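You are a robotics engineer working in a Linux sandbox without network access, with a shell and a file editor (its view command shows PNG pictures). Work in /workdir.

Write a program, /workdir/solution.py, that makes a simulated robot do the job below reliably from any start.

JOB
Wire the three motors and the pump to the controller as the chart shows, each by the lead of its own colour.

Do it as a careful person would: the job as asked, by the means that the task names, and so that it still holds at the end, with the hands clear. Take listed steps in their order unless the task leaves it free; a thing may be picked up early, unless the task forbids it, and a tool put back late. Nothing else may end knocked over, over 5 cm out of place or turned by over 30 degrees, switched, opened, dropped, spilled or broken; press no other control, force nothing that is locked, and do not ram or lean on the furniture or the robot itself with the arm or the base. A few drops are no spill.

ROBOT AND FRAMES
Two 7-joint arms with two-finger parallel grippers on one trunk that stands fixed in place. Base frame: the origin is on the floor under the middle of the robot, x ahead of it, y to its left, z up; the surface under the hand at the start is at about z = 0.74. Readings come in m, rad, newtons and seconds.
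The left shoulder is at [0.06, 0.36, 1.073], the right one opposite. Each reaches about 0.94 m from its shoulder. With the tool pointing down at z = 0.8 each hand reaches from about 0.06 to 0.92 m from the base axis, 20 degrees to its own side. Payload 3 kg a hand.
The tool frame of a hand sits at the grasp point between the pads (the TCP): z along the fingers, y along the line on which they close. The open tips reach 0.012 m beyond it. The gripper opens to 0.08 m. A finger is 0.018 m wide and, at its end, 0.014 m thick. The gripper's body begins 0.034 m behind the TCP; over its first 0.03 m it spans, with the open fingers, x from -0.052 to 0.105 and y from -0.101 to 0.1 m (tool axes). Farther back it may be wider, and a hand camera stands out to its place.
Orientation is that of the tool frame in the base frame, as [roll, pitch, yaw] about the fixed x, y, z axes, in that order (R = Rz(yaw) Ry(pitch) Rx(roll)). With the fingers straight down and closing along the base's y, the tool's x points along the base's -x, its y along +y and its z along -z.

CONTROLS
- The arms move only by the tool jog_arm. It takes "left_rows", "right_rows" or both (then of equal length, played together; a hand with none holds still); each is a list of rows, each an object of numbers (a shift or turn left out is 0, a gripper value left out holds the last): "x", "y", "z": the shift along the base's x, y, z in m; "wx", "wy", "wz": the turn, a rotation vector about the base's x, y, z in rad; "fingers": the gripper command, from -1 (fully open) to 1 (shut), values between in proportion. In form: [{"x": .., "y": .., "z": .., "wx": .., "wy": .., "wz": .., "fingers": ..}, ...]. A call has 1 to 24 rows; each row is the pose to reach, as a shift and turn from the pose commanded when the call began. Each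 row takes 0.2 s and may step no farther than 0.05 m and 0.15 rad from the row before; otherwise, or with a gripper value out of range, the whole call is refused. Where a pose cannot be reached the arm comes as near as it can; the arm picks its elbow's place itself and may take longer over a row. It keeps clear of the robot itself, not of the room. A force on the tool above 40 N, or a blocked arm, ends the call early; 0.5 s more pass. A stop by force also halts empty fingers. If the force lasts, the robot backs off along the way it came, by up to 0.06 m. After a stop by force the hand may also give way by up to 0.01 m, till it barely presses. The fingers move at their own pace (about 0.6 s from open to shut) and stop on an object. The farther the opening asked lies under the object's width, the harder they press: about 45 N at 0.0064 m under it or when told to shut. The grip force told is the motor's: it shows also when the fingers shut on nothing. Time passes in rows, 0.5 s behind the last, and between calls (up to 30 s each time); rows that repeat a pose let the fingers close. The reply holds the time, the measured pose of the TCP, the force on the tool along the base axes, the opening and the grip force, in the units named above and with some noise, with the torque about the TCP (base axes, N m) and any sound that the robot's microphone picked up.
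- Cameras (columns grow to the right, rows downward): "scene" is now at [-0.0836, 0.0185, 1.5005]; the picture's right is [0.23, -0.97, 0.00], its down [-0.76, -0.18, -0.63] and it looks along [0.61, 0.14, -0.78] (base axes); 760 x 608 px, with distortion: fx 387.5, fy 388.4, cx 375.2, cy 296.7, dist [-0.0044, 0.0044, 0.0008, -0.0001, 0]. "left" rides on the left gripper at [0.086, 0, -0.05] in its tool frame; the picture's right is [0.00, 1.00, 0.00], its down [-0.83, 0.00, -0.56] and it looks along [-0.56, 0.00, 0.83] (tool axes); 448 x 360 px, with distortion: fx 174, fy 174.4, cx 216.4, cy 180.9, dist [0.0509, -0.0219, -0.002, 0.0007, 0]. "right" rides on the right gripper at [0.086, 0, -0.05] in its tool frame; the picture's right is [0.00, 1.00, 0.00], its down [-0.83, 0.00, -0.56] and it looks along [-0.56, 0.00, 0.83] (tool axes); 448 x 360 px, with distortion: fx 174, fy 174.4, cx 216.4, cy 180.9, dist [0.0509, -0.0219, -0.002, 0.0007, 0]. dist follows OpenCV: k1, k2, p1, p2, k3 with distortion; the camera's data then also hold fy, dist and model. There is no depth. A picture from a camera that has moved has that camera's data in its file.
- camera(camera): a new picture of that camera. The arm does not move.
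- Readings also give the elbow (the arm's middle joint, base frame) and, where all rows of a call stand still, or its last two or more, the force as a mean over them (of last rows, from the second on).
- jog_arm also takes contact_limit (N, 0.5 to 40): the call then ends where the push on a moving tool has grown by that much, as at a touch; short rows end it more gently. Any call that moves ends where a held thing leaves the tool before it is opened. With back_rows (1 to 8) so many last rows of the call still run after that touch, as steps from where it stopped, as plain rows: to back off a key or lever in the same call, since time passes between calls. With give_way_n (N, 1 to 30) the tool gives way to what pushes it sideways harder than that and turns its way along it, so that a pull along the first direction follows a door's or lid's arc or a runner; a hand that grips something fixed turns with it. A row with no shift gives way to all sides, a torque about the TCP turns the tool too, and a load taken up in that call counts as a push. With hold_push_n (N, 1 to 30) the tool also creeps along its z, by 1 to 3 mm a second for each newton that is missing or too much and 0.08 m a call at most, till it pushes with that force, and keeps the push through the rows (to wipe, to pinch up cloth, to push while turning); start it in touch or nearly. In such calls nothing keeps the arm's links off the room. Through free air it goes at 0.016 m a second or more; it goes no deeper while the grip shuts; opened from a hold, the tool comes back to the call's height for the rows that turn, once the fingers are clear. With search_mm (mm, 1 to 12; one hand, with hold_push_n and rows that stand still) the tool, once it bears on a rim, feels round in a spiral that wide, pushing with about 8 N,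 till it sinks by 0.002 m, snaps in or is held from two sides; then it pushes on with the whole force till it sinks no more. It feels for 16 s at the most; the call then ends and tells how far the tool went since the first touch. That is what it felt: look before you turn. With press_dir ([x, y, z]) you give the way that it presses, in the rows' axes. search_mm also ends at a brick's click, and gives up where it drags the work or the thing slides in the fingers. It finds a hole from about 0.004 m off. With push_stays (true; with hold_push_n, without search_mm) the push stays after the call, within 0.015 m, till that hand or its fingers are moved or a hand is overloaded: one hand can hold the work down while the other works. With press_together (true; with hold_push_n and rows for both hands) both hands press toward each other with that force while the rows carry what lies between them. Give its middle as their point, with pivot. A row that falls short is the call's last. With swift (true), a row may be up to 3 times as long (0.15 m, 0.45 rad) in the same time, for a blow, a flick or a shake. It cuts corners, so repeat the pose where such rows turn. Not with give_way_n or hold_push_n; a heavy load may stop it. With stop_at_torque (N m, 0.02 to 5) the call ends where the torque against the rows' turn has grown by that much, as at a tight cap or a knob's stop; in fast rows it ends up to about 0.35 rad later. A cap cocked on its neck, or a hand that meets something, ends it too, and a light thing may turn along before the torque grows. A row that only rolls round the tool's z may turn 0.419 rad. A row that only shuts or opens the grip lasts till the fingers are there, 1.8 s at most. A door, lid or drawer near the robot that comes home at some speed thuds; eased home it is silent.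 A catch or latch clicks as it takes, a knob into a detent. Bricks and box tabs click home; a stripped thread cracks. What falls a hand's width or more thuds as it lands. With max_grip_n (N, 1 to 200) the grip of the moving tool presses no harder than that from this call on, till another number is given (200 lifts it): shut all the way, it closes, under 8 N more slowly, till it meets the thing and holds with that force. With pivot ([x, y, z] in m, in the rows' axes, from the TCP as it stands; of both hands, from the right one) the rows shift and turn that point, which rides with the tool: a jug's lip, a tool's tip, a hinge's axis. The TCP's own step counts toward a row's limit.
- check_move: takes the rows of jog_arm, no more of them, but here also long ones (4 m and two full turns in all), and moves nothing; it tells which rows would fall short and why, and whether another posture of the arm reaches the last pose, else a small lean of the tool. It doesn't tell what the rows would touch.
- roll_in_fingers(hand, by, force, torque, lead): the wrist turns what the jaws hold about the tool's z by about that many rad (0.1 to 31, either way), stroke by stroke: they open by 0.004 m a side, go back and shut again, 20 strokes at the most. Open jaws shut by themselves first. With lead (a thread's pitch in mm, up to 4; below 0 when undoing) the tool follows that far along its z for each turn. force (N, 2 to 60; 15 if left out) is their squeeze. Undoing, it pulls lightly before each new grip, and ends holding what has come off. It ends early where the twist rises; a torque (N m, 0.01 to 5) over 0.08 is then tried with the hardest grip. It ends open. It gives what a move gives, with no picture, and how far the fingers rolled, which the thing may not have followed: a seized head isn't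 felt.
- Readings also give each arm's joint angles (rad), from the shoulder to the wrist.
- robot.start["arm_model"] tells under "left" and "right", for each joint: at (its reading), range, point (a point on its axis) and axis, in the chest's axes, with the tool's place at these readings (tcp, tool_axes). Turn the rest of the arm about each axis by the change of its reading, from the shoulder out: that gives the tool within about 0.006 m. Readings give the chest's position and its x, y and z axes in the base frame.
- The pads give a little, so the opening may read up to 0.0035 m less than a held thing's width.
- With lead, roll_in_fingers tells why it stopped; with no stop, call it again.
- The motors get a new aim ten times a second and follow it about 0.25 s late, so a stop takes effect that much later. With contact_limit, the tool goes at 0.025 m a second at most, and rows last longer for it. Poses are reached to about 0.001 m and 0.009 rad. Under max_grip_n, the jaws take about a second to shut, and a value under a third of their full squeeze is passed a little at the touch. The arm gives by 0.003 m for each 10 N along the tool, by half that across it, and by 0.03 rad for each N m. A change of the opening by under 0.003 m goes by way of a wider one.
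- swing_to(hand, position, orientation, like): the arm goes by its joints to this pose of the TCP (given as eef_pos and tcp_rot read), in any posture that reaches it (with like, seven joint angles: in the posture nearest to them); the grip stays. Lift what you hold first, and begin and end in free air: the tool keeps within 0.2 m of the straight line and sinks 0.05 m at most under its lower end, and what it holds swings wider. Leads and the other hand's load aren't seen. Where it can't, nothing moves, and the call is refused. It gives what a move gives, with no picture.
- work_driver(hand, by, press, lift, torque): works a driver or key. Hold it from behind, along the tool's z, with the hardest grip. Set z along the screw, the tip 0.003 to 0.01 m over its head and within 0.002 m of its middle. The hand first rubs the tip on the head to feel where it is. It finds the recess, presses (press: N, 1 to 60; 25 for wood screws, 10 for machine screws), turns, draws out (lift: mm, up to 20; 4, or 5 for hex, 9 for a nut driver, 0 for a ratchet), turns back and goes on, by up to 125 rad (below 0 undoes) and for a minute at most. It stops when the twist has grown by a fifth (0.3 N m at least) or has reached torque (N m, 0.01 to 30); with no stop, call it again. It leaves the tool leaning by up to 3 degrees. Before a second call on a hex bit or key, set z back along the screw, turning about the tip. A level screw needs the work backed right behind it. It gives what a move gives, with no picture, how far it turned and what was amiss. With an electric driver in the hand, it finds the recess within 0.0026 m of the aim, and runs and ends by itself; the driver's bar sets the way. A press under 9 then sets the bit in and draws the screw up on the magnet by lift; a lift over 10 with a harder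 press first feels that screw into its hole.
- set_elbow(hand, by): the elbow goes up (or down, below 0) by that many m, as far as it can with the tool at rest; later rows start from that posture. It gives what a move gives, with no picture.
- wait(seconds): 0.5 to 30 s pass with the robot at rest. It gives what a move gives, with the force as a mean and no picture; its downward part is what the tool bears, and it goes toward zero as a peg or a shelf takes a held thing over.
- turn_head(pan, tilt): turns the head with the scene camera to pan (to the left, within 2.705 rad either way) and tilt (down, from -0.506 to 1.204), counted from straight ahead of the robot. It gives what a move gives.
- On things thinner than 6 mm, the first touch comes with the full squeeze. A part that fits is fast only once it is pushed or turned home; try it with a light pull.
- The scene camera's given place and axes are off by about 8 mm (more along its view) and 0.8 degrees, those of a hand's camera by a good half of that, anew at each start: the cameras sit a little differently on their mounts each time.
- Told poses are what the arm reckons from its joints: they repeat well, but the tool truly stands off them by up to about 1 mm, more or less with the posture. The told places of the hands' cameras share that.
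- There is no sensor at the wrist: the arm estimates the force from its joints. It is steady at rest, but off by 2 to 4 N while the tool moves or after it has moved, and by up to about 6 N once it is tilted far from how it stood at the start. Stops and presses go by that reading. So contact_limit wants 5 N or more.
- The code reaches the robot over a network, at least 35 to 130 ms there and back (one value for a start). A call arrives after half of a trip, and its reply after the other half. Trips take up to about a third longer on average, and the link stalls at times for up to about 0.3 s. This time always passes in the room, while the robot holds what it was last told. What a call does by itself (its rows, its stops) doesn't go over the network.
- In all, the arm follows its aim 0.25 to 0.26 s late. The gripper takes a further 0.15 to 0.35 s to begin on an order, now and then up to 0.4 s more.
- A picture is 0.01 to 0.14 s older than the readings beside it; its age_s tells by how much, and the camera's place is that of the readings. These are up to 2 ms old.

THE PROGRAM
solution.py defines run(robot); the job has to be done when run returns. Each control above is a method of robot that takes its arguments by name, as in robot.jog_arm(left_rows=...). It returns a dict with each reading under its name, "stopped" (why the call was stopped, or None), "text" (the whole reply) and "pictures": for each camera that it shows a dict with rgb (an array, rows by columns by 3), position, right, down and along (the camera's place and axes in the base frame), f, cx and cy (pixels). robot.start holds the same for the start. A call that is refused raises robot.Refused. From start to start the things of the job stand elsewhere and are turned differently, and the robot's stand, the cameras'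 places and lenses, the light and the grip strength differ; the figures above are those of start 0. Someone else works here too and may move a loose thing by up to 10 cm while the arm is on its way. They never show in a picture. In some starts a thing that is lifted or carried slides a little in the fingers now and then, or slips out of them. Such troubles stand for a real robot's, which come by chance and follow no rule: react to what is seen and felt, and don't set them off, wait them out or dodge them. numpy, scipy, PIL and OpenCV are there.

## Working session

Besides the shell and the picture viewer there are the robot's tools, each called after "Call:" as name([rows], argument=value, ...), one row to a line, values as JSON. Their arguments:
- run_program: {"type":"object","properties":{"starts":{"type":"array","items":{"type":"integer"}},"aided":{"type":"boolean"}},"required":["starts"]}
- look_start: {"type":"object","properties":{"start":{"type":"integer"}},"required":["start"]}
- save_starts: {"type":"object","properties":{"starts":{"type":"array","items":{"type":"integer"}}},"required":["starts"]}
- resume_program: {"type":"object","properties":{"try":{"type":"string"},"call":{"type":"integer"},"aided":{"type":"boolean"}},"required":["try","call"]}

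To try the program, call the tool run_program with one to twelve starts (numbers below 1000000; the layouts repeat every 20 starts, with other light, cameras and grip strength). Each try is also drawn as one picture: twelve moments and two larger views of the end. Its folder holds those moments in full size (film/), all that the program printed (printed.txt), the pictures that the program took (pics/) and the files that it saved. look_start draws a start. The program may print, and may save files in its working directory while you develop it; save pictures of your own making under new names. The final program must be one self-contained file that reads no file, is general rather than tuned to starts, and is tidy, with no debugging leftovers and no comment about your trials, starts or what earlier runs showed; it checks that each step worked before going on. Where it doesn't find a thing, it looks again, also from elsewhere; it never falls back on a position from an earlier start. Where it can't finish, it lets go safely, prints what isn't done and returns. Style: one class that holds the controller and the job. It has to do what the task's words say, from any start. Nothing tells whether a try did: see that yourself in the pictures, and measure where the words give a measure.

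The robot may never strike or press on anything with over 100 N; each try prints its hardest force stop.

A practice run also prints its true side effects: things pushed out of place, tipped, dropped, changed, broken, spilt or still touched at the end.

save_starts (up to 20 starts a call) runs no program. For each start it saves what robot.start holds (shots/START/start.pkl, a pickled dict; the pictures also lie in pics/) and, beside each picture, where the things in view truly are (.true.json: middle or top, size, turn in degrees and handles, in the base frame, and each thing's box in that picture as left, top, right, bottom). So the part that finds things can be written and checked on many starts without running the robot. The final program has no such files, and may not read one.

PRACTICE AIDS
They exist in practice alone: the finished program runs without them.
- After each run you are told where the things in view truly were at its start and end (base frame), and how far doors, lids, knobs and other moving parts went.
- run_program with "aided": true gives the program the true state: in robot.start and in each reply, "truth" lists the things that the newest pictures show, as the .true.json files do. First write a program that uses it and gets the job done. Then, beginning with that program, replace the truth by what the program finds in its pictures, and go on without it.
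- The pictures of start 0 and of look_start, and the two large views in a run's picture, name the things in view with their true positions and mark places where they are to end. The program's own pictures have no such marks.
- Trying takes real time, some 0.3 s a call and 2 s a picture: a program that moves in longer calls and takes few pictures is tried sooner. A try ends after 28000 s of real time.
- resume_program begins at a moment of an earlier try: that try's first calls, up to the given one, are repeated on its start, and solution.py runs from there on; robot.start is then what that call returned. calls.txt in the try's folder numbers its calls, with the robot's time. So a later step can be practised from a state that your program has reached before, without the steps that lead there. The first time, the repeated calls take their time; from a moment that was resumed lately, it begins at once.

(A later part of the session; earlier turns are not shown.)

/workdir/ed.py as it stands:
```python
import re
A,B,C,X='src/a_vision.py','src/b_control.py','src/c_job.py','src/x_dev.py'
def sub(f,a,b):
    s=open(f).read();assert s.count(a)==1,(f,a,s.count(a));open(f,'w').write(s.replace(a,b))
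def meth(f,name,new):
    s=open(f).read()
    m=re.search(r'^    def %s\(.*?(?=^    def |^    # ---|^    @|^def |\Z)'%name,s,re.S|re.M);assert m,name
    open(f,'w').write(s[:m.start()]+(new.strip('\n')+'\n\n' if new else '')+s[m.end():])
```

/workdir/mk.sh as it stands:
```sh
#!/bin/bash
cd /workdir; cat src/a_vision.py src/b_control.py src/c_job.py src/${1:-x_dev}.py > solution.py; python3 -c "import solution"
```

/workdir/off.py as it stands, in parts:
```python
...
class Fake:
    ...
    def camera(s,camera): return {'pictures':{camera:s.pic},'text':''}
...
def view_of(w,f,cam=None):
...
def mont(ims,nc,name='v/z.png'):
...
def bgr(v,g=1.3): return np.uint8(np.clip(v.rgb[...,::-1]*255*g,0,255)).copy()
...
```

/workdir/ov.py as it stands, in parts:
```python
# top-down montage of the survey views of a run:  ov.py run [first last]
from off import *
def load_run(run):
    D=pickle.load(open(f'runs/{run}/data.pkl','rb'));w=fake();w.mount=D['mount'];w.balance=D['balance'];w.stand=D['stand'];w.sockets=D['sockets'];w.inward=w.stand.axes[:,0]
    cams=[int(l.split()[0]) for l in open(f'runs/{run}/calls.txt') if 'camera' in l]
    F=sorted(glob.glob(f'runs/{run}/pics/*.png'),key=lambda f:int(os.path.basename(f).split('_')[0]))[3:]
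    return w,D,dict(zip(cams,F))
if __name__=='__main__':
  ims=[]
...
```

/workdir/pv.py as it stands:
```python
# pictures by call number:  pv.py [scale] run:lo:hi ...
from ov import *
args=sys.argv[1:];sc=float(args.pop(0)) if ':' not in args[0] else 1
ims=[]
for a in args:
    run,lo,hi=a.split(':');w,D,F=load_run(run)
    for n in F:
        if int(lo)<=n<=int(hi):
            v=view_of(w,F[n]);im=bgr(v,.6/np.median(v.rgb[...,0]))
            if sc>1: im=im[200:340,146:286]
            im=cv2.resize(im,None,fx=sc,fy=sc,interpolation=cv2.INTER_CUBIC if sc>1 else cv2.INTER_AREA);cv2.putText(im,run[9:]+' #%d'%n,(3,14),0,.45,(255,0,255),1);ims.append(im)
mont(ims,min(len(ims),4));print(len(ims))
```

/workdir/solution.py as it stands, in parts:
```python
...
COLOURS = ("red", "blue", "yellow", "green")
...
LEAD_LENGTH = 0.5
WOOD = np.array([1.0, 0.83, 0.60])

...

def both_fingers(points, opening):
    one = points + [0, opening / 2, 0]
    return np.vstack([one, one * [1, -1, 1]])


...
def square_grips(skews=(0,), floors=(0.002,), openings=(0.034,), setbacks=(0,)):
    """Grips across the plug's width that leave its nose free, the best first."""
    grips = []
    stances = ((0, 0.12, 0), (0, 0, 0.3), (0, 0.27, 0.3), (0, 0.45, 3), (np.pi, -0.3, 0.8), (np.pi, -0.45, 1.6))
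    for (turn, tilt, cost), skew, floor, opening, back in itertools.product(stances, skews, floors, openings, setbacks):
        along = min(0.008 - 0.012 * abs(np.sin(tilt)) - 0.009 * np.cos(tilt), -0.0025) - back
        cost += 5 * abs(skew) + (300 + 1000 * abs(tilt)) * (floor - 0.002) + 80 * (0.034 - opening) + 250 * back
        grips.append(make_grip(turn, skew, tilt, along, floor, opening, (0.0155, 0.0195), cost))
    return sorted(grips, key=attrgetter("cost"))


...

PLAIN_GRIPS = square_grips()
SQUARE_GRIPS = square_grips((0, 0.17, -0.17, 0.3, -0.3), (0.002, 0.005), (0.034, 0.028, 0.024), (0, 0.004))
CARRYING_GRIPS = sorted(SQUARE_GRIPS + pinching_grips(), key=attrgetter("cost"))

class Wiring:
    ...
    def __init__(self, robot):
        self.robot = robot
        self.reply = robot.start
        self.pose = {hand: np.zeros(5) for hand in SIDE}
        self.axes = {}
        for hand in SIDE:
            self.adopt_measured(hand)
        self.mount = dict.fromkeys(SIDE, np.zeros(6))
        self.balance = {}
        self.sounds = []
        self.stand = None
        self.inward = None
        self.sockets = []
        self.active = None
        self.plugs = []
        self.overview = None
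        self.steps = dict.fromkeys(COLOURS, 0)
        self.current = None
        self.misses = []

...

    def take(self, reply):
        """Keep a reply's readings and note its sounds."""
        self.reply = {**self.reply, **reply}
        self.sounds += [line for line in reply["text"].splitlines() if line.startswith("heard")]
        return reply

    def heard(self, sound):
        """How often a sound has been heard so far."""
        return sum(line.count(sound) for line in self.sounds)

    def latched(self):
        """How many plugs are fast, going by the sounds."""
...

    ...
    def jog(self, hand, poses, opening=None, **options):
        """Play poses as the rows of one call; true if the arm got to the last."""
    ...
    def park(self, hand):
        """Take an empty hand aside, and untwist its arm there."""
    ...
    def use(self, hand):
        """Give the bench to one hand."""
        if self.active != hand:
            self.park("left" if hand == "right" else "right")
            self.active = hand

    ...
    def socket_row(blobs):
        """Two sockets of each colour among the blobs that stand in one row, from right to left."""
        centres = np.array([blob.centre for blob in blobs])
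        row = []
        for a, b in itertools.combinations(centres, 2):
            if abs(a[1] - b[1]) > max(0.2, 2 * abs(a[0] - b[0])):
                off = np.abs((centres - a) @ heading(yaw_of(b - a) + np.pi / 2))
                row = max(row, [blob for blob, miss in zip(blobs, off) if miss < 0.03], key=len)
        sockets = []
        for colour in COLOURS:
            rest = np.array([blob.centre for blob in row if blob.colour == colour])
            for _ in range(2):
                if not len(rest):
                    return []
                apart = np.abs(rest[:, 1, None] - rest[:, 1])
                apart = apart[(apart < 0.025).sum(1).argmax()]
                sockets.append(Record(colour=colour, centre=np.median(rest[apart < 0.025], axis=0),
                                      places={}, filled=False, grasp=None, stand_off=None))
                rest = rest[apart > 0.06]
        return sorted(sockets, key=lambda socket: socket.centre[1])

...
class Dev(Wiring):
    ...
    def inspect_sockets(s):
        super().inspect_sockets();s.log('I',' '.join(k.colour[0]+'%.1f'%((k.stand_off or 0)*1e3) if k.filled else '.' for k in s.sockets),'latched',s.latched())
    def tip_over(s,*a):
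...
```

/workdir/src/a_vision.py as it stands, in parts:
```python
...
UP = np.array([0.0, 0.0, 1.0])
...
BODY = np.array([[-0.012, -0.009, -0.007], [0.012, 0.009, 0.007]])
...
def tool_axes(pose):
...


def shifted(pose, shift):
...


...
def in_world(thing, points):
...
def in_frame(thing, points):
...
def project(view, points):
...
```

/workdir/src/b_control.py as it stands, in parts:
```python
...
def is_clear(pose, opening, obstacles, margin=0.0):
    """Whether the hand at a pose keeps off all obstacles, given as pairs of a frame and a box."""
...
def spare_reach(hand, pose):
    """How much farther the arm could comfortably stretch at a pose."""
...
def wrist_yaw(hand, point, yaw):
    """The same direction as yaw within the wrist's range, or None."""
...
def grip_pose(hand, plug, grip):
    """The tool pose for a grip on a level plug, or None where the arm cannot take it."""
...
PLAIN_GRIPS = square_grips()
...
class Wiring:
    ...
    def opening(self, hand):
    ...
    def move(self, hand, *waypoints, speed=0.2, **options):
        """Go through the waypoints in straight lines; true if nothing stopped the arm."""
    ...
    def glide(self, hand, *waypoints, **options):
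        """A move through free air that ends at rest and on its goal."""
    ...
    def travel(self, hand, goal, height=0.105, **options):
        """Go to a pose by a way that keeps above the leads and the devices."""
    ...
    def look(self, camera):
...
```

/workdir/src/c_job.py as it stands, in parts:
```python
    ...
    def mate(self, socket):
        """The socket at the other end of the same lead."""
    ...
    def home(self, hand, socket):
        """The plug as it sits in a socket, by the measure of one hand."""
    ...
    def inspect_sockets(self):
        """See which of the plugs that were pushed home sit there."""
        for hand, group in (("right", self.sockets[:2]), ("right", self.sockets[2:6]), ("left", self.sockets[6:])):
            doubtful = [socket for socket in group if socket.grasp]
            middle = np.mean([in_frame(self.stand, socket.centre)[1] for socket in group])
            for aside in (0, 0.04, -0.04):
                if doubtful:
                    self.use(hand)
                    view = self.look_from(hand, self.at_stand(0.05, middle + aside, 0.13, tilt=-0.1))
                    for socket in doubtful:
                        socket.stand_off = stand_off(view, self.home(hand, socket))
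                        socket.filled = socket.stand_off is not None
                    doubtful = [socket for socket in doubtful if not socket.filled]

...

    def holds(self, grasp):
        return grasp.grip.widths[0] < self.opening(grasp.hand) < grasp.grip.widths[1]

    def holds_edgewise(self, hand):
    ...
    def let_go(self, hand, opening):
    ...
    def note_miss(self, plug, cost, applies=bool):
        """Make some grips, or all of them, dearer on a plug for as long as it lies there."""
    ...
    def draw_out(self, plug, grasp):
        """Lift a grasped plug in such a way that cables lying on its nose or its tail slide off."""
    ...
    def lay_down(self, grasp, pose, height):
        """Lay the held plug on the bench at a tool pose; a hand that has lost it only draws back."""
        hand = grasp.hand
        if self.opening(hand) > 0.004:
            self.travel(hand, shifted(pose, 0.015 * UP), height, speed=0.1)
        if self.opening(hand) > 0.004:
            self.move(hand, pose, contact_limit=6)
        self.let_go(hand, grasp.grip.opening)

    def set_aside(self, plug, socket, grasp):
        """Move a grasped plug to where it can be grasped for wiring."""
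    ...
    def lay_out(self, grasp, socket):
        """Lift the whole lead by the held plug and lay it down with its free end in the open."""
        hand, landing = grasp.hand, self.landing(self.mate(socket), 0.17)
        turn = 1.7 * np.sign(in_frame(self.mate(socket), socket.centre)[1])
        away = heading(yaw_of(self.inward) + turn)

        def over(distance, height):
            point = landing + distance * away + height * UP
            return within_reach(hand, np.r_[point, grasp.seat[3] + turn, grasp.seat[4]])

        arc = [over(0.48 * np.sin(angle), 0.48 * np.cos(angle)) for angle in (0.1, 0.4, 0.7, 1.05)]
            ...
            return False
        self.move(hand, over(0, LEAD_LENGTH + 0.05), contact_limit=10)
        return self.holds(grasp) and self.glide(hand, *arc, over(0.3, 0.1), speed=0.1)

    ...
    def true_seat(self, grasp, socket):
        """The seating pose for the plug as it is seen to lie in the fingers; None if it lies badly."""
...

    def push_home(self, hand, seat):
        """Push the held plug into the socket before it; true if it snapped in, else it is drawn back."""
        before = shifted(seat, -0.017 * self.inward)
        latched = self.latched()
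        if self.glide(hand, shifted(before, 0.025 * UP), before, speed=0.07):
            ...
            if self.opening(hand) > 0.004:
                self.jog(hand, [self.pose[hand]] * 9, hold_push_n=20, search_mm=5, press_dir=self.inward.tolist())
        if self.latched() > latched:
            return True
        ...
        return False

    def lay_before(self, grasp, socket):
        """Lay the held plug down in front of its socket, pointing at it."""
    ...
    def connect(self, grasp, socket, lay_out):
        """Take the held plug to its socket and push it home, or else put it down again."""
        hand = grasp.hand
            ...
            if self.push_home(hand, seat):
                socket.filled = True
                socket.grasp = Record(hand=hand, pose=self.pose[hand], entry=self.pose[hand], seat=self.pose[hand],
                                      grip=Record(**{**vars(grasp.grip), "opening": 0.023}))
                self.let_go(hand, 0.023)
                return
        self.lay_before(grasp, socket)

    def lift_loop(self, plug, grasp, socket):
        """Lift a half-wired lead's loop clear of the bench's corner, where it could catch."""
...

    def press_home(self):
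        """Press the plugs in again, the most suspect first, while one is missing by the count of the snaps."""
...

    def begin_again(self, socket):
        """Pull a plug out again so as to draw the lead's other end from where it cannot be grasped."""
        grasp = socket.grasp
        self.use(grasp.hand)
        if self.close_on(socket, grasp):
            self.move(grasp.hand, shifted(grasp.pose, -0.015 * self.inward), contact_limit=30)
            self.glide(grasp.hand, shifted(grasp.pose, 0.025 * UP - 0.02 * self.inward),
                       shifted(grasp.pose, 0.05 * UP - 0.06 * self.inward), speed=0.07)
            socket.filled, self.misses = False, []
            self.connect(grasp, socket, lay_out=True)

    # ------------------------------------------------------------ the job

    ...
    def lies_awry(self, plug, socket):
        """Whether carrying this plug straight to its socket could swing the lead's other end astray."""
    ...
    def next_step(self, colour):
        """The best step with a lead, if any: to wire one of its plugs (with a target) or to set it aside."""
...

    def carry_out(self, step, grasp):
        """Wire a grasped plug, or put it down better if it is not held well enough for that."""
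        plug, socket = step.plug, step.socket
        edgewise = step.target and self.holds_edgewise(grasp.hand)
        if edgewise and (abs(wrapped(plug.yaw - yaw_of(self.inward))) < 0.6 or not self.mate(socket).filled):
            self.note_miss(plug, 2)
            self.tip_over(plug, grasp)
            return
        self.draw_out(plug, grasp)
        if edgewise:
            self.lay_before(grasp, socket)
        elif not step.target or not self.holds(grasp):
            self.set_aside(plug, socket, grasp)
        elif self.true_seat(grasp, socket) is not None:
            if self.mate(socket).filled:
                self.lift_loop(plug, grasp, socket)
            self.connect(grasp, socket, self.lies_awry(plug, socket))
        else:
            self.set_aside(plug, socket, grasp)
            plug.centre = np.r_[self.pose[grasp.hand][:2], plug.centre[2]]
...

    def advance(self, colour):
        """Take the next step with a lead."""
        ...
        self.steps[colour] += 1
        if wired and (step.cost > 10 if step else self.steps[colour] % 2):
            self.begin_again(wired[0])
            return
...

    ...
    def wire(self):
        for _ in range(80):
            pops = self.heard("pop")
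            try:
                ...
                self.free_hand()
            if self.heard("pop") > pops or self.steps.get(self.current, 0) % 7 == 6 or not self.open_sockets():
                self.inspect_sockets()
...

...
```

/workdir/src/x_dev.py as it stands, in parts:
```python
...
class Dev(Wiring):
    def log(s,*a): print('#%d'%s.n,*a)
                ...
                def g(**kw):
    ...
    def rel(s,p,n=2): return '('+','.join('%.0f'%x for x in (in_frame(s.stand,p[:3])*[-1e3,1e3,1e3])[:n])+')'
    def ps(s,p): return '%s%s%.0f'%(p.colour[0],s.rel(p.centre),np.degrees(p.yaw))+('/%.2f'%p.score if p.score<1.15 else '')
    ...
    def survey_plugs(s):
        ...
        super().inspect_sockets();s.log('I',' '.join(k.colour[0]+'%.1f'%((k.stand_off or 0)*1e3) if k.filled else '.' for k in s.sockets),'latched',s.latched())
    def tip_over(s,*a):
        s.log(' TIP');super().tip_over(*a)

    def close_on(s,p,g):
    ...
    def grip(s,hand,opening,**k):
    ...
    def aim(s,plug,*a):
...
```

View /workdir/v/z.png

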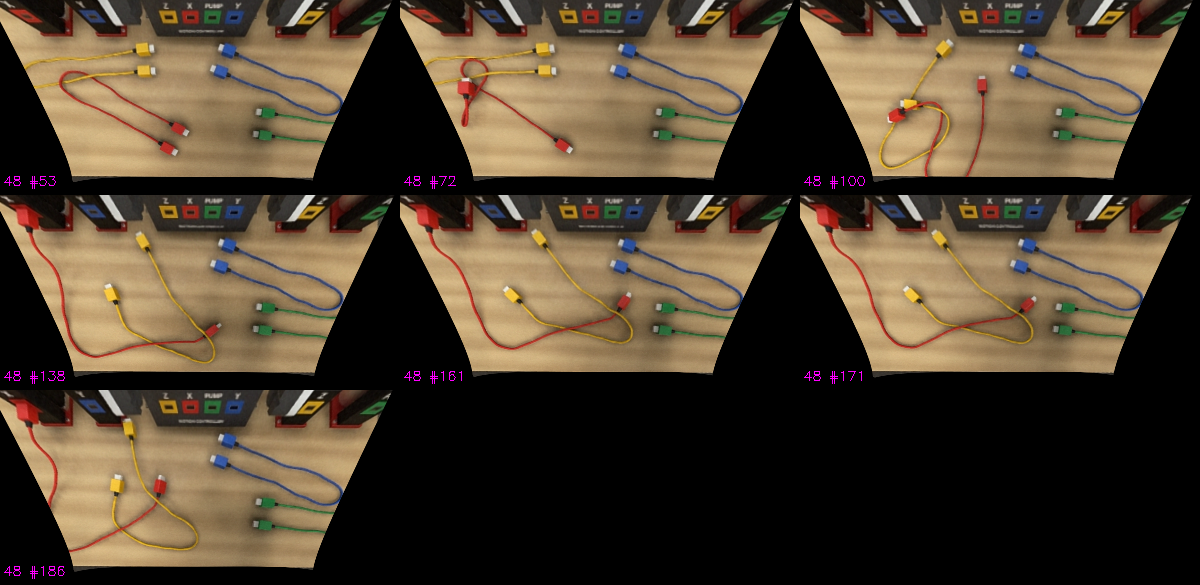

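```bash
cd /workdir && ls runs | tr '\n' ' ' && python3 - <<'E'
import re,glob,numpy as np
R=[]
for f in sorted(glob.glob('runs/01[3-7]_*/printed.txt')):
    row=[]
    for l in open(f):
        m=re.search(r'(push|UNSOUND).*?f(\d\.\d+)( SNAG)?\[(\S+) (\S+) (\S+) (\S+)\]',l)
        if m: row.append(('U' if m[1]=='UNSOUND' else 'F' if 'FAILED' in l else '')+'%.0f/%.0f/%s'%(float(m[4]),float(m[6]),m[7]))
    print(f[5:-12],' '.join(row))
E
cat src/x_exp.py | head -60; cat src/x_peek.py
```

```text
002_start0 003_start0 004_start0 005_start0 005_start20 005_start40 006_start0 006_start60 007_start14 007_start6 008_start11 008_start12 008_start15 008_start19 008_start6 008_start7 009_start6 010_start0 010_start6 011_start12 011_start26 012_start0 012_start12 012_start6 012_start7 013_start0 013_start1 013_start11 013_start15 013_start19 013_start7 014_start19 014_start22 014_start23 014_start24 014_start25 014_start28 014_start29 014_start30 015_start25 016_start24 017_start33 017_start34 017_start36 017_start37 017_start38 017_start39 017_start44 017_start45 017_start48 017_start50 013_start0 2/-1/1 3/-2/-4 -3/-2/2 2/0/-0 -2/-2/6 -3/-2/5 -1/1/4 U-1/1/-2 -2/-3/-2 -1/1/-2
013_start1 -2/-3/2 1/-1/1 1/-2/4 2/-2/-0 2/-1/1 0/-0/-1 -2/-2/-2 3/0/-1
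013_start11 2/-1/0 2/-0/-0 -1/-0/1 -1/0/-0 -2/-1/1 2/-0/-1 -3/-2/2 2/-0/4
013_start15 2/-1/-0 -1/0/-3 0/0/7 1/-2/-6 2/-1/-0 2/-1/-0 2/-1/-3 4/0/4
013_start19 -4/-3/-2 -0/-3/4 -1/-1/2 -1/-2/3 -1/-2/5 -2/-1/6 -2/-3/-8
013_start7 2/-1/-1 2/-1/-1 2/-1/-0 2/-1/-1 1/-1/-0 2/2/6 2/-0/-0 1/-0/-1 1/-0/3
014_start19 -3/-3/-1 6/-2/-7 4/-2/-1 -3/-3/-4 5/-3/0 -0/-0/-1 -1/0/-1 F-3/3/-7 F-3/3/-6 U-12/7/7 1/-3/-2
014_start22 2/-2/0 2/-0/-0 -0/-2/2 -0/-1/-2 0/-0/1 -1/-1/-0 4/-2/-1 0/-1/-1
014_start23 -0/0/-0 -3/-0/-1 -0/-2/1 2/-2/-0 5/-2/-1 4/-1/-2 -2/-3/6 1/-0/3
014_start24 3/-1/-3 0/-0/-1 -3/-3/3 4/-1/-1 U-0/2/-18 U-1/2/-17 U-0/2/-17 U0/2/-17 U-1/3/-18 U-0/2/-18 U-0/1/-17 U0/1/-18 U-1/3/-18 -1/-6/-6 4/-1/-3 U0/2/-18 U0/1/-17 2/-2/-2 U-1/4/19 -0/-1/0 U0/2/-19 U1/1/-17 1/-0/0 5/-1/-1
014_start25 1/-3/3 1/-1/-0 -1/1/-0 2/-1/-0 -2/1/0 -0/-1/-4 3/-2/-5 U-2/2/-12 2/-1/-1 4/-2/-9
014_start28 1/-1/1 -1/-1/-0 0/-2/-6 2/-1/-0 4/-1/-2 3/-2/-0
014_start29 U-1/1/1 0/-0/0 1/0/-0 1/-2/2 0/0/-0 -2/-1/-0 -2/-1/-1 F1/1/-1 F1/1/-1 1/-0/8 0/-2/2
014_start30 0/-3/3 U-0/3/19 U-0/1/12 U1/-1/2 3/-1/2 1/-2/-2 -2/-1/1 2/-2/-1 0/-1/1 -1/-2/9 U-4/-6/4 -3/-4/3 3/-1/-0 -3/-2/4 U3/-2/-2 4/-1/6
015_start25 
016_start24 
017_start33 -3/0/-0 -4/0/2 0/-1/-4 -4/4/16 0/-0/1 1/1/2 3/-3/2 1/-0/-9
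017_start34 -0/1/-1 -0/1/1 -1/1/2 0/1/-1 -2/-0/-0 -1/-0/-0 -4/-0/6 -3/0/-0
017_start36 -2/-1/2 -1/-0/-1 5/-2/2 2/-2/-3 -2/-0/-2 -0/-2/-2 -1/-0/4 -4/1/2 U0/-0/24 0/-1/11
017_start37 -0/0/0 -3/2/-1 2/0/3 -3/1/-0 -2/-1/-5 -3/1/0 1/-1/2 -1/1/-0
017_start38 1/-0/-1 -4/2/-1 0/-0/1 0/0/-1 -3/1/-0 -4/1/0 -1/0/2 -4/2/1
017_start39 -1/-1/3 -1/1/-0 -4/1/0 U-5/2/-0 -4/2/1 -2/-1/3 -6/1/1 -0/1/-0 -0/0/-0
017_start44 -2/-1/-1 1/-2/-2 U-4/-1/2 3/-1/17 4/-2/-2 1/0/-0 -1/1/-0 -3/2/8 2/1/-1
017_start45 2/-0/0 2/-0/-0 -1/-0/2 0/0/-2 -1/0/10 -1/-0/-0 U-7/-1/-0 -1/-0/-2 -2/2/1
017_start48 U-5/0/0 U-5/-0/1 3/6/21 1/-1/-1 -1/1/-0 2/0/-1 1/1/-0 -2/-1/-1 0/0/14 -0/-1/2 U-4/4/14 U-3/0/23 -1/-2/3 -3/1/-2
017_start50 -3/-0/1 -4/1/-0 3/-0/-1 3/-0/-1 0/-0/2 0/0/-0 -1/-0/4 1/0/2


import pickle,time
class Dev(Wiring):
    def log(s,*a): print('%.0f'%s.reply['time'],'#%d'%s.n,*a)
    def __init__(s,robot):
        s.n=0;s.truth=None;s.notes=[]
        class P:
            def __getattr__(_,k):
                f=getattr(robot,k)
                if not callable(f) or k=='Refused': return f
                def g(**kw):
                    r=f(**kw);s.n+=1
                    if r.get('truth'): s.truth=r['truth']
                    hs=[l for l in r['text'].splitlines() if l.startswith('heard') or 'short' in l]
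                    if (r['stopped'] or hs): s.log('   ~',str(r['stopped'])[:110],hs)
                    return r
                return g
        super().__init__(P())
    def rel(s,p): return '(%.0f,%.0f)'%tuple(in_frame(s.stand,p[:3])[:2]*[-1e3,1e3])
    def ps(s,p): return '%s%s%.0f/%.2f'%(p.colour[0],s.rel(p.centre),np.degrees(p.yaw),getattr(p,'score',0))
    def true(s,p):
        T=[t for t in s.truth or [] if t['name']==p.colour+' plug']
        return min(T,key=lambda t:np.linalg.norm(t['centre']-p.centre)) if T else None
    def survey_stand(s):
        ok=super().survey_stand()
        if ok: s.log('stand',s.stand.centre,np.degrees(yaw_of(s.stand.axes[:,0])).round(2),[(s.mount[h]*1e3).round(1) for h in SIDE])
        return ok
    def survey_plugs(s):
        super().survey_plugs();s.log('survey',' '.join(map(s.ps,s.plugs)),'of',len(s.open_sockets()))
    def pick(s,plug,plan):
        last=[]
        def plan2():
            t=time.process_time();g=plan();last.append(g and '%s t%.0f s%.2f ti%.2f al%.0f fl%.0f op%.0f c%.1f %.1fs'%(g.hand[0],np.degrees(g.grip.turn),g.grip.skew,g.grip.tilt,g.grip.along*1e3,g.grip.floor*1e3,g.grip.opening*1e3,g.cost,time.process_time()-t));return g
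        g=super().pick(plug,plan2);s.log(' pick',s.ps(plug),len(last),last[-1],'OK %.1f'%(s.opening(g.hand)*1e3) if g else 'FAILED');return g
    def grip(s,hand,opening,**k):
        r=super().grip(hand,opening,**k)
        if opening==0 and not .0165<s.opening(hand)<.018: s.log('   shut %.1f'%(s.opening(hand)*1e3))
        return r
    def lay_down(s,grasp,pose,*a):
        s.log(' lay',s.rel(pose));return super().lay_down(grasp,pose,*a)
    def note(s,meant,held,view):
        t=s.true(meant)
        s.log('  held',(in_frame(meant,held.centre)*1e3).round(1),np.degrees(Rotation.from_matrix(meant.axes.T@held.axes).as_rotvec()).round(0),'%.2f'%held.fit,'true',*( ((in_frame(meant,np.array(t['centre']))*1e3).round(1),t.get('tilt'),t['yaw']) if t else ()))
        s.notes.append((s.n,meant,t))
    def push_home(s,hand,seat,*a):
        ok=super().push_home(hand,seat,*a);s.log('  push',ok if ok else 'FAILED',((s.tool(hand).centre-seat[:3])*1e3).round(1));return ok
    def run(s):
        try: super().run()
        finally:
            pickle.dump(dict(notes=s.notes,mount=s.mount,balance=s.balance,stand=s.stand,sockets=s.sockets),open('data.pkl','wb'))
            s.log('end');print(' '*2500)


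def run(robot):
    np.set_printoptions(precision=3,suppress=True,linewidth=200)
    w=Dev(robot);w.survey_stand();w.survey_plugs()
    inward=w.stand.axes[:,0]
    def tr(c,tag):
        T=[t for t in w.robot.camera(camera='scene')['truth'] if t['name']==c+' plug']


def run(robot):
    w=Wiring(robot)
    for h in SIDE: w.park(h)
    robot.turn_head(pan=-0.3,tilt=0.95)
    robot.camera(camera='scene')
    w.look_from('right',np.array([0.42,-0.36,0.86,0.6,0.3]))
```

```bash
cd /workdir && sed -n 158,168p runs/017_start48/calls.txt | cut -c1-150 && cat > res.py <<'E'
# res.py RUN filled(e.g. 00000001) active  < code : dev build that restores the measured stand, for resume_program
import sys,pickle,subprocess
run,filled,active=sys.argv[1:4]
D=open(f'runs/{run}/data.pkl','rb').read()
code=''.join('        '+l for l in sys.stdin)
s=open('src/x_dev.py').read()
s+=f'''

def run(robot):
    np.set_printoptions(precision=3,suppress=True,linewidth=200)
    w=Dev(robot);D=pickle.loads({D!r})
    w.mount,w.balance,w.stand,w.sockets=D['mount'],D['balance'],D['stand'],D['sockets'];w.inward=w.stand.axes[:,0];w.active={active!r}
    for k,f in zip(w.sockets,{filled!r}):
        k.filled=f=='1';k.grasp=None
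        if k.filled:
            h='left' if in_frame(w.stand,k.centre)[1]>0 else 'right';g=Record(**{{**vars(PLAIN_GRIPS[0]),'opening':.023}});p=grip_pose(h,w.home(h,k),g)
            k.grasp=Record(hand=h,pose=p,entry=p,seat=p,grip=g)
    w.set_latched({filled.count('1')})
    def tr(c,tag=''):
        for t in w.robot.camera(camera=w.active).get('truth',[]):
            if t['name']==c+' plug' and t['centre'][2]<.78: w.log('T',tag,w.rel(np.array(t['centre']),3),{{k:v for k,v in t.items() if k in ('yaw','tilt','size')}})
    try:
{code}
    finally:
        for k in w.sockets: vars(k).pop('grasp',0)
        pickle.dump(dict(marks=w.marks,mount=w.mount,balance=w.balance,stand=w.stand,sockets=w.sockets),open('data.pkl','wb'))
        w.log('end')
Dev.set_latched=lambda w,n:setattr(w,'sounds',['snap']*n) if hasattr(w,'sounds') else setattr(w,'latched',n)
'''
open('src/x_res.py','w').write(s);subprocess.run(['./mk.sh','x_res'])
E
cp -r src src_017
python3 - <<'E'
from ed import *
meth(C,'tip_over','''
    def roll_flat(self, plug):
        """Pinch a plug that stands on its narrow side by an upper corner of its ends, and roll it flat."""
        hand, obstacles = self.active, self.obstacles(plug)
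        middle = plug.centre + (BODY[1, 1] - BODY[1, 2]) * UP

        def pose(yaw, tilt, gap=0.0, lift=0.0):
            about = np.r_[middle + lift * UP, yaw, tilt]
            return shifted(about, -(0.019 + gap) * tool_axes(about)[:, 2])

        for turn, (first, last) in itertools.product((np.pi / 2, -np.pi / 2), ((0.6, -0.8), (-0.8, 0.6))):
            yaw = wrist_yaw(hand, middle, plug.yaw + turn)
            if yaw is None:
                continue
            way = [pose(yaw, tilt, lift=0.003) for tilt in np.linspace(first, last, 8)] + [pose(yaw, last)]
            if all(spare_reach(hand, step) > 0 and is_clear(step, 0.036, obstacles) for step in way):
                if self.travel(hand, pose(yaw, first, gap=0.02), 0.06, opening=0.036):
                    self.move(hand, pose(yaw, first), contact_limit=8)
                    self.grip(hand, 0, force=15)
                    print('pinch',self.opening(hand),turn,first)
                    if self.opening(hand) > 0.02:
                        self.move(hand, *way, contact_limit=10)
                    self.look(hand)
                    print('pinch',self.opening(hand))
                    self.let_go(hand, 0.036)
                return True
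        return False
''')
E
sed -i "s/def tip_over(s,\*a):/def roll_flat(s,*a):/; s/s.log(' TIP');super().tip_over(\*a)/s.log(' ROLL');return super().roll_flat(*a)/" src/x_dev.py
python3 res.py 017_start48 00000001 left <<'E'
w.current='red'
w.survey_plugs();tr('red','before')
step=w.next_step('red');g=w.aim(step.plug,step.target,step.grasp);print(w.ps(step.plug))
print(w.roll_flat(step.plug));tr('red','after')
w.survey_plugs();tr('red','later')
step=w.next_step('red');g=w.aim(step.plug,step.target,step.grasp);w.close_on(step.plug,g);w.let_go(g.hand,.034)
E
```

```text
158 269.9 s jog_arm
159 271.9 s jog_arm
160 272.9 s wait
161 273.0 s camera
162 276.0 s jog_arm
163 276.0 s camera
164 278.4 s jog_arm
165 280.1 s jog_arm
166 281.3 s jog_arm
167 282.4 s jog_arm
168 284.5 s jog_arm
```

Call:
resume_program(try="017_start48", call=161, aided=true)

```text
start 48: the program ran to its end; ended at 296 s after 22 calls; force stops 0; side effects: none; picture: runs/018_start48/film.png
truly, at the start (base frame, m): red lead middle [0.493, 0.288, 0.743]; red plug middle [0.406, 0.175, 0.747], turned 151.0 degrees; red plug middle [0.445, 0.153, 0.747], turned 151.0 degrees; blue lead middle [0.528, -0.069, 0.742]; blue plug middle [0.557, 0.071, 0.747], turned -20.0 degrees; blue plug middle [0.598, 0.055, 0.747], turned -21.0 degrees; yellow lead middle [0.562, 0.362, 0.743]; yellow plug middle [0.557, 0.22, 0.747], turned -177.0 degrees; yellow plug middle [0.6, 0.223, 0.747], turned -173.0 degrees; green lead middle [0.436, -0.159, 0.742]; green plug middle [0.432, -0.016, 0.747], turned -7.0 degrees; green plug middle [0.476, -0.021, 0.747], turned -7.0 degrees
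truly, at the end (base frame, m): red lead middle [0.461, 0.274, 0.752]; red plug middle [0.486, 0.065, 0.751], turned -123.0 degrees; blue lead middle [0.528, -0.069, 0.742]; blue plug middle [0.557, 0.071, 0.747], turned -20.0 degrees; blue plug middle [0.598, 0.055, 0.747], turned -21.0 degrees; yellow lead middle [0.471, 0.147, 0.747]; yellow plug middle [0.609, 0.229, 0.747], turned 128.0 degrees; green lead middle [0.436, -0.159, 0.742]; green plug middle [0.432, -0.016, 0.747], turned -7.0 degrees; green plug middle [0.476, -0.021, 0.747], turned -7.0 degrees
#4 S b(34,-56)68 b(75,-40)66 g(155,-132)84 g(199,-126)84 r(144,-46)-34 y(131,172)48 y(21,118)38 
#5 T before (144,-44,11) {'size': [0.018, 0.014, 0.042], 'yaw': -123.0, 'tilt': 90}
r(143,-47)-30
#9  ROLL
False
#10 T after (144,-44,11) {'size': [0.018, 0.014, 0.042], 'yaw': -123.0, 'tilt': 90}
#12 S b(34,-56)68 b(75,-40)66 g(155,-131)84 g(199,-125)84 r(144,-46)-34 y(131,172)48 y(21,118)38 
#13 T later (144,-44,11) {'size': [0.018, 0.014, 0.042], 'yaw': -123.0, 'tilt': 90}
#20  grasp r L t0 ti0.12 c0.0 (145,-46) 13.5
#22 end
```

```bash
cd /workdir && python3 pv.py 2.2 017_start48:146:148 017_start48:163:163 017_start48:196:199 017_start48:208:213 017_start48:225:231 017_start48:432:436 017_start48:762:764 017_start48:775:779
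```

```text
8
```

View /workdir/v/z.png

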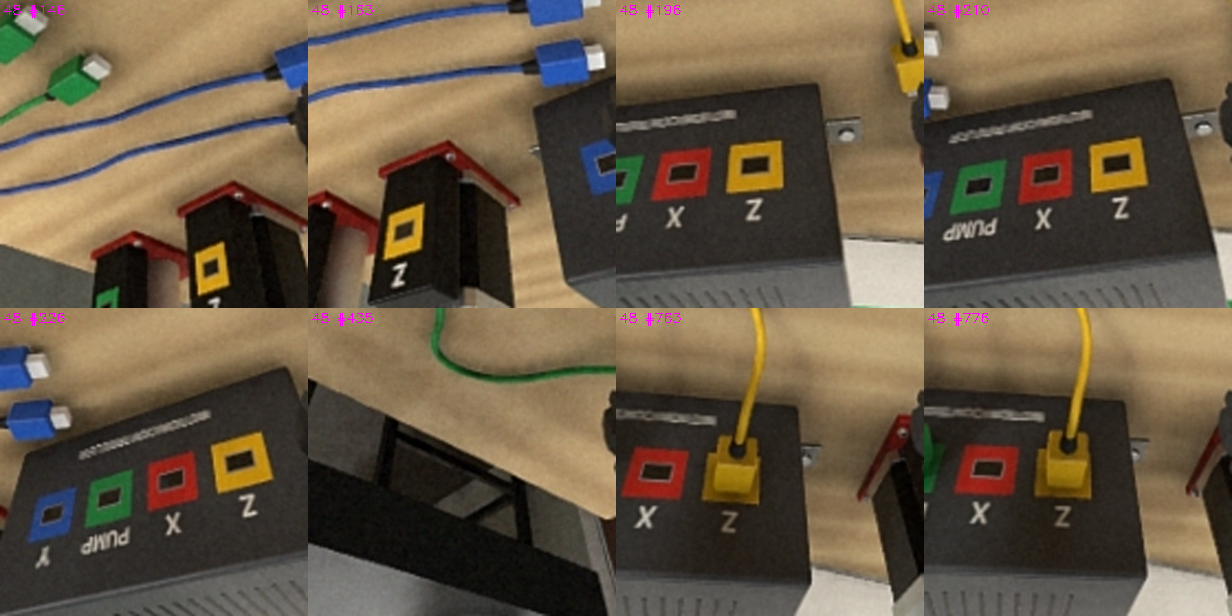

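```bash
cd /workdir && cat > cr.py <<'E'
# crops round a stand-frame point:  cr.py run:call:gap:left ...
from ov import *
ims=[]
for a in sys.argv[1:]:
    run,n,g,l=a.split(':');w,D,F=load_run(run);n=min(k for k in F if k>=int(n));v=view_of(w,F[n])
    p=project(v,in_world(w.stand,np.array([-float(g),float(l),8])/1e3))
    im=cv2.getRectSubPix(bgr(v,.6/np.median(v.rgb[...,0])),(70,70),tuple(map(float,p)))[::-1,::-1]
    im=cv2.resize(im,None,fx=2.6,fy=2.6,interpolation=cv2.INTER_CUBIC);cv2.putText(im,'#%d'%n,(3,14),0,.45,(255,0,255),1);ims.append(im)
mont(ims,min(len(ims),6))
E
R=017_start48; python3 cr.py $R:146:202:-21 $R:163:145:-46 $R:173:151:-52 $R:196:124:79 $R:210:127:67 $R:226:125:71 $R:238:125:70 $R:435:152:-89 $R:535:115:87 $R:625:132:54 $R:763:128:51 $R:776:127:45
```

```text
(no output)
```

View /workdir/v/z.png

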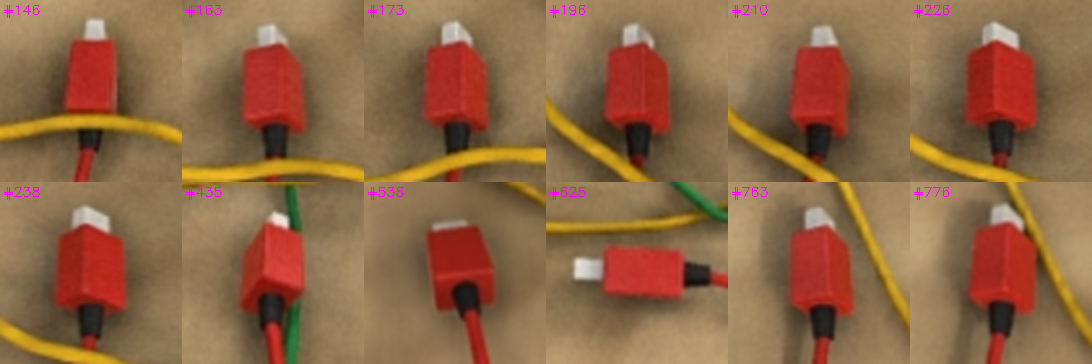

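```bash
cd /workdir && python3 res.py 017_start48 00000001 left <<'E'
w.current='red'
w.survey_plugs()
k=w.sockets[7];g=k.grasp
if w.close_on(k,g):
    w.move(g.hand, shifted(g.pose, -0.015 * w.inward), contact_limit=30)
    w.glide(g.hand, shifted(g.pose, 0.025 * UP - 0.02 * w.inward),shifted(g.pose, 0.05 * UP - 0.06 * w.inward), speed=0.07)
    k.filled=False;m=w.mate(k);g.seat=grip_pose(g.hand,w.home(g.hand,m),g.grip)
    w.connect(g,m,True)
w.survey_plugs();tr('red','later')
w.advance('red')
w.survey_plugs();tr('red','later')
E
```

```text
(no output)
```

Call:
resume_program(try="017_start48", call=161, aided=true)

```text
start 48: the program ran to its end; ended at 370 s after 54 calls; force stops 0; side effects: none; picture: runs/019_start48/film.png
truly, at the start (base frame, m): red lead middle [0.493, 0.288, 0.743]; red plug middle [0.406, 0.175, 0.747], turned 151.0 degrees; red plug middle [0.445, 0.153, 0.747], turned 151.0 degrees; blue lead middle [0.528, -0.069, 0.742]; blue plug middle [0.557, 0.071, 0.747], turned -20.0 degrees; blue plug middle [0.598, 0.055, 0.747], turned -21.0 degrees; yellow lead middle [0.562, 0.362, 0.743]; yellow plug middle [0.557, 0.22, 0.747], turned -177.0 degrees; yellow plug middle [0.6, 0.223, 0.747], turned -173.0 degrees; green lead middle [0.436, -0.159, 0.742]; green plug middle [0.432, -0.016, 0.747], turned -7.0 degrees; green plug middle [0.476, -0.021, 0.747], turned -7.0 degrees
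truly, at the end (base frame, m): red lead middle [0.462, 0.172, 0.766]; red plug middle [0.471, 0.32, 0.747], turned 131.0 degrees; red plug middle [0.618, 0.128, 0.785], turned -90.0 degrees; blue lead middle [0.528, -0.069, 0.742]; blue plug middle [0.557, 0.071, 0.747], turned -20.0 degrees; blue plug middle [0.598, 0.055, 0.747], turned -21.0 degrees; yellow lead middle [0.493, 0.387, 0.744]; yellow plug middle [0.527, 0.275, 0.748], turned -19.0 degrees; yellow plug middle [0.575, 0.268, 0.747], turned 45.0 degrees; green lead middle [0.436, -0.159, 0.742]; green plug middle [0.432, -0.016, 0.747], turned -7.0 degrees; green plug middle [0.476, -0.021, 0.747], turned -7.0 degrees; wiring chart middle [0.938, 0.227, 0.873], turned -109.0 degrees
#4 S b(75,-41)66 b(34,-56)68 g(156,-132)82 g(199,-126)84 r(145,-46)-34 y(131,172)48 y(21,118)38 
#7  grasp r L t0 ti0.12 op23 c0.0 (14,289) 17.3
#8    ~ None ['heard: pop'] (29,289,54)
#9  layout (150,249)
#18   push [-1.1 -0.0 0.6] f0.78[-1.8 -1.2 -0.2 -3] T[0.4 0.8 -0.3 -4] q -1.1 1.3
#28    ~ SWING [ 1.6  0.7 -2.2  2.7  0.7  1.1 -1.1] [ 0.3 -0.8 -0.9  2.7 -0.7  1.1 -0.1]
#34 S b(34,-56)68 b(75,-40)66 g(199,-126)82 g(155,-132)84 r(151,263)116/1.11 y(51,156)-46 y(102,165)-106 
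#35 T later (151,261,15) {'size': [0.018, 0.014, 0.042], 'yaw': -126.0, 'tilt': 69}
#43  grasp r L t0 ti0.00 c0.8 (152,264) 13.6
#45  lay (162,209)
#53 S b(75,-40)66 b(33,-56)68 g(156,-131)82 g(199,-125)84 r(158,210)44 y(56,157)-46 y(102,166)-110 
#54 T later (158,212,7) {'size': [0.018, 0.014, 0.042], 'yaw': 131.0, 'tilt': 90}
#54 end
```

```bash
cd /workdir && head -3 runs/019_start48/calls.txt; ls runs/019_start48/pics | head -5; sed -i "s/    F=sorted(glob.glob/    first=int(open(f'runs\/{run}\/calls.txt').readline().split()[0])\n    F=sorted(glob.glob/; s/    return w,D,dict(zip(cams,F))/    n=len(open(f'runs\/{run}\/calls.txt').readlines())+first-1-int(re.search(r'#(\\\\d+) end',open(f'runs\/{run}\/printed.txt').read())[1])\n    return w,D,dict(zip([c-n for c in cams if c>n][::-1],F[::-1]))/; s/^from off import \*/from off import *\nimport re/" ov.py && sed -i 's/for n in F:/for n in sorted(F):/' pv.py && python3 ov.py 019_start48 017_start48:390:430 017_start48:760:765
```

```text
1 3.8 s jog_arm
2 6.1 s jog_arm
3 6.2 s camera
195_left.json
195_left.png
199_left.json
199_left.png
212_left.json
6
```

View /workdir/v/z.png

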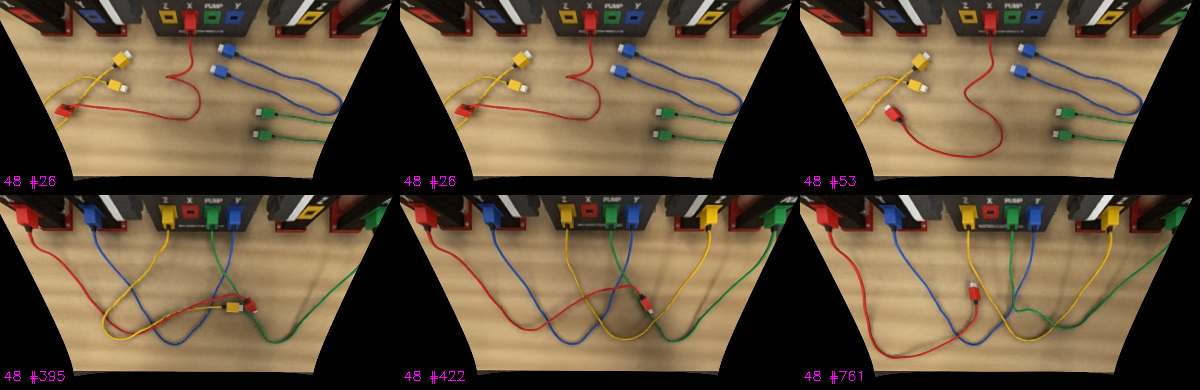

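```bash
cd /workdir && python3 - <<'E'
from ed import *
meth(C,'roll_flat','')
sub(X,"""    def roll_flat(s,*a):
        s.log(' ROLL');return super().roll_flat(*a)
""","")
sub(B,"along = min(0.008 - 0.012 * abs(np.sin(tilt)) - 0.009 * np.cos(tilt), -0.0025) - back","along = -0.0035 - 0.009 * abs(np.sin(tilt)) - back")
sub(B,"(0.034, 0.028, 0.024), (0, 0.004))","(0.034, 0.028, 0.024), (0, 0.0025, -0.002))")
sub(B,"+ 250 * back","+ 300 * abs(back)")
sub(B,"places={}, filled=False, grasp=None, stand_off=None))","places={}, pushed=False, filled=False, stand_off=None))")
sub(B,"""        self.steps = dict.fromkeys(COLOURS, 0)
""","""        self.steps = dict.fromkeys(COLOURS, 0)
        self.trouble = dict.fromkeys(COLOURS, 0)
""")
sub(B,"        self.sounds = []\n","        self.latched = 0\n        self.pops = 0\n")
meth(B,'take','''
    def take(self, reply):
        """Keep a reply's readings, and count the plugs heard to snap in or to pop out."""
        self.reply = {**self.reply, **reply}
        sounds = " ".join(line for line in reply["text"].splitlines() if line.startswith("heard"))
        self.pops += sounds.count("pop")
        self.latched += sounds.count("snap") - sounds.count("pop")
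        return reply
''')
meth(B,'heard','');meth(B,'latched','')
sub(X,"s.latched()","s.latched")
sub(C,"for socket in group if socket.grasp]","for socket in group if socket.pushed]")
sub(C,"latched = self.latched()","latched = self.latched")
sub(C,"if self.latched() > latched:","if self.latched > latched:")
sub(C,"""                socket.filled = True
                socket.grasp = Record(hand=hand, pose=self.pose[hand], entry=self.pose[hand], seat=self.pose[hand],
                                      grip=Record(**{**vars(grasp.grip), "opening": 0.023}))
                self.let_go(hand, 0.023)
""","""                socket.pushed = socket.filled = True
                self.trouble[socket.colour] = 0
                self.let_go(hand, SEATED_GRIP.opening)
""")
sub(B,"PLAIN_GRIPS = square_grips()\n","PLAIN_GRIPS = square_grips()\nSEATED_GRIP = square_grips(openings=(0.023,))[0]\n")
sub(C,"        return self.holds(grasp) and self.glide(hand, *arc","        return not self.is_empty(hand) and self.glide(hand, *arc")
s=open(C).read().replace("if self.opening(hand) > 0.004:","if not self.is_empty(hand):");open(C,'w').write(s)
sub(C,"    def holds(self, grasp):","""    def is_empty(self, hand):
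        \"\"\"Whether the shut fingers have lost their plug.\"\"\"
        return self.opening(hand) < 0.004

    def holds(self, grasp):""")
meth(C,'press_home','''
    def grasp_seated(self, socket, goal):
        """Take hold of the plug in a socket so that it can be pushed into the goal; None if that fails."""
        hand = self.active if self.active in socket.places.keys() & goal.places.keys() else other_hand(self.active)
        pose, seat = (grip_pose(hand, self.home(hand, place), SEATED_GRIP) for place in (socket, goal))
        if pose is None or seat is None:
            return None
        pose = shifted(pose, -max(socket.stand_off or 0, 0) * self.inward)
        grasp = Record(hand=hand, grip=SEATED_GRIP, pose=pose, entry=pose, seat=seat)
        self.use(hand)
        return grasp if self.close_on(socket, grasp) else None

    def press_home(self):
        """Press the plugs in again, the most suspect first, while fewer were heard to latch than are seen."""
        wired = [socket for socket in self.sockets if socket.filled]
        for socket in sorted(wired, key=attrgetter("stand_off"), reverse=True):
            if self.latched < len(wired) and self.grasp_seated(socket, socket):
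                self.feel_home(self.active, search_mm=2)
                self.let_go(self.active, SEATED_GRIP.opening)
        self.latched = len(wired)
''')
sub(C,"""                self.jog(hand, [self.pose[hand]] * 9, hold_push_n=20, search_mm=5, press_dir=self.inward.tolist())
        if self""","""                self.feel_home(hand, search_mm=5)
        if self""")
sub(C,"    def push_home(self","""    def feel_home(self, hand, search_mm):
        \"\"\"Feel for the socket's mouth with the held plug, and push on until it sinks no more.\"\"\"
        self.jog(hand, [self.pose[hand]] * 9, hold_push_n=20, search_mm=search_mm, press_dir=self.inward.tolist())

    def push_home(self""")
meth(C,'begin_again','''
    def begin_again(self, socket):
        """Take a lead's one seated plug over to its other socket, which draws out and untwists the loose end."""
        grasp = self.grasp_seated(socket, self.mate(socket))
        if grasp:
            self.move(grasp.hand, shifted(grasp.pose, -0.015 * self.inward), contact_limit=30)
            self.glide(grasp.hand, shifted(grasp.pose, 0.025 * UP - 0.02 * self.inward),
                       shifted(grasp.pose, 0.05 * UP - 0.06 * self.inward), speed=0.07)
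            socket.pushed = socket.filled = False
            self.misses = []
            self.connect(grasp, self.mate(socket), lay_out=True)
''')
meth(C,'carry_out','''
    def carry_out(self, step, grasp):
        """Wire a grasped plug, or put it down better if it is not held well enough for that."""
        plug, socket = step.plug, step.socket
        if self.holds_edgewise(grasp.hand):
            self.ease_twist(plug, socket, grasp)
            return
        self.draw_out(plug, grasp)
        if not step.target or not self.holds(grasp):
            self.set_aside(plug, socket, grasp)
        elif self.true_seat(grasp, socket) is not None:
            if self.mate(socket).filled:
                self.lift_loop(plug, grasp, socket)
            self.connect(grasp, socket, self.lies_awry(plug, socket))
        else:
            self.set_aside(plug, socket, grasp)
            plug.centre = np.r_[self.pose[grasp.hand][:2], plug.centre[2]]
            self.note_miss(plug, 3, lambda grip: grip.turn == grasp.grip.turn and grip.tilt in (0, grasp.grip.tilt))
''')
sub(C,"    def carry_out(self",'''    def ease_twist(self, step, grasp):
        """Deal with a plug that its twisted cable keeps on its narrow side, and that is held so."""
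        plug, half_wired = step.plug, self.mate(step.socket).filled
        self.trouble[plug.colour] += 2
        if half_wired == (self.trouble[plug.colour] > PATIENCE):
            self.note_miss(plug, 6)
            self.let_go(grasp.hand, grasp.grip.opening)
            return
        self.draw_out(plug, grasp)
        if not step.target:
            self.set_aside(plug, step.socket, grasp)
            return
        if not half_wired:
            self.lay_out(grasp, step.socket)
        self.lay_before(grasp, step.socket)

    def carry_out(self''')
sub(C,"self.ease_twist(plug, socket, grasp)","self.ease_twist(step, grasp)")
sub(C,"""        if wired and (step.cost > 10 if step else self.steps[colour] % 2):
""","""        self.trouble[colour] += 1 if step else 3
        if wired and (self.trouble[colour] > PATIENCE or step and step.cost > 10):
""")
sub(C,'pops = self.heard("pop")','pops = self.pops');sub(C,'self.heard("pop") > pops','self.pops > pops')
sub(B,"""            self.park("left" if hand == "right" else "right")""","""            self.park(other_hand(hand))""")
sub(B,"def both_fingers(",'''def other_hand(hand):
    return "left" if hand == "right" else "right"


def both_fingers(''')
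sub(A,"WOOD = np","PATIENCE = 5\nWOOD = np")
E
grep -n "lies_awry" -A9 src/c_job.py | sed -n 1,12p; ./mk.sh; python3 - <<'E'
import sys;sys.path.insert(0,'/workdir')
from solution import *
for g in PLAIN_GRIPS: print(g.turn,g.tilt,round(g.along*1e3,1), 'front edge',round((g.along+0.012*abs(np.sin(g.tilt))+.009*np.cos(g.tilt))*1e3,1))
for x in (.58,.68,.78):
  for y0 in (-.15,0,.15):
    print(x,y0,[round(spare_reach('left',np.r_[x-.0165,y0+dy,.793,0,.12]),3) for dy in (.29,.18,.054,-.054)])
E
```

```text
390:    def lies_awry(self, plug, socket):
391-        """Whether carrying this plug straight to its socket could swing the lead's other end astray."""
392-        if self.mate(socket).filled:
393-            return False
394-        ends = [other for other in self.plugs if other.colour == plug.colour]
395-        gaps = [-in_frame(self.stand, end.centre)[0] for end in ends if end is not plug]
396-        return (self.near_corner(plug) or min(gaps, default=0) < 0.11
397-                or any(np.linalg.norm(bend_of(end) - socket.centre) > 0.37 for end in ends))
398-
399-    def next_lead(self):
--
407:            lifted = any(self.lies_awry(*pair) for pair in self.pairings(first)[:1])
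0 0.12 -4.6 front edge 5.8
0 0 -3.5 front edge 5.5
0 0.27 -5.9 front edge 6.0
3.141592653589793 -0.3 -6.2 front edge 6.0
3.141592653589793 -0.45 -7.4 front edge 5.9
0 0.45 -7.4 front edge 5.9
0.58 -0.15 [np.float64(0.248), np.float64(0.194), np.float64(0.116), np.float64(0.038)]
0.58 0 [np.float64(0.29), np.float64(0.263), np.float64(0.207), np.float64(0.144)]
0.58 0.15 [np.float64(0.288), np.float64(0.294), np.float64(0.27), np.float64(0.228)]
0.68 -0.15 [np.float64(0.157), np.float64(0.11), np.float64(0.041), np.float64(-0.03)]
0.68 0 [np.float64(0.192), np.float64(0.17), np.float64(0.122), np.float64(0.066)]
0.68 0.15 [np.float64(0.191), np.float64(0.196), np.float64(0.176), np.float64(0.14)]
0.78 -0.15 [np.float64(0.063), np.float64(0.023), np.float64(-0.04), np.float64(-0.104)]
0.78 0 [np.float64(0.094), np.float64(0.074), np.float64(0.033), np.float64(-0.017)]
0.78 0.15 [np.float64(0.093), np.float64(0.097), np.float64(0.08), np.float64(0.049)]
```

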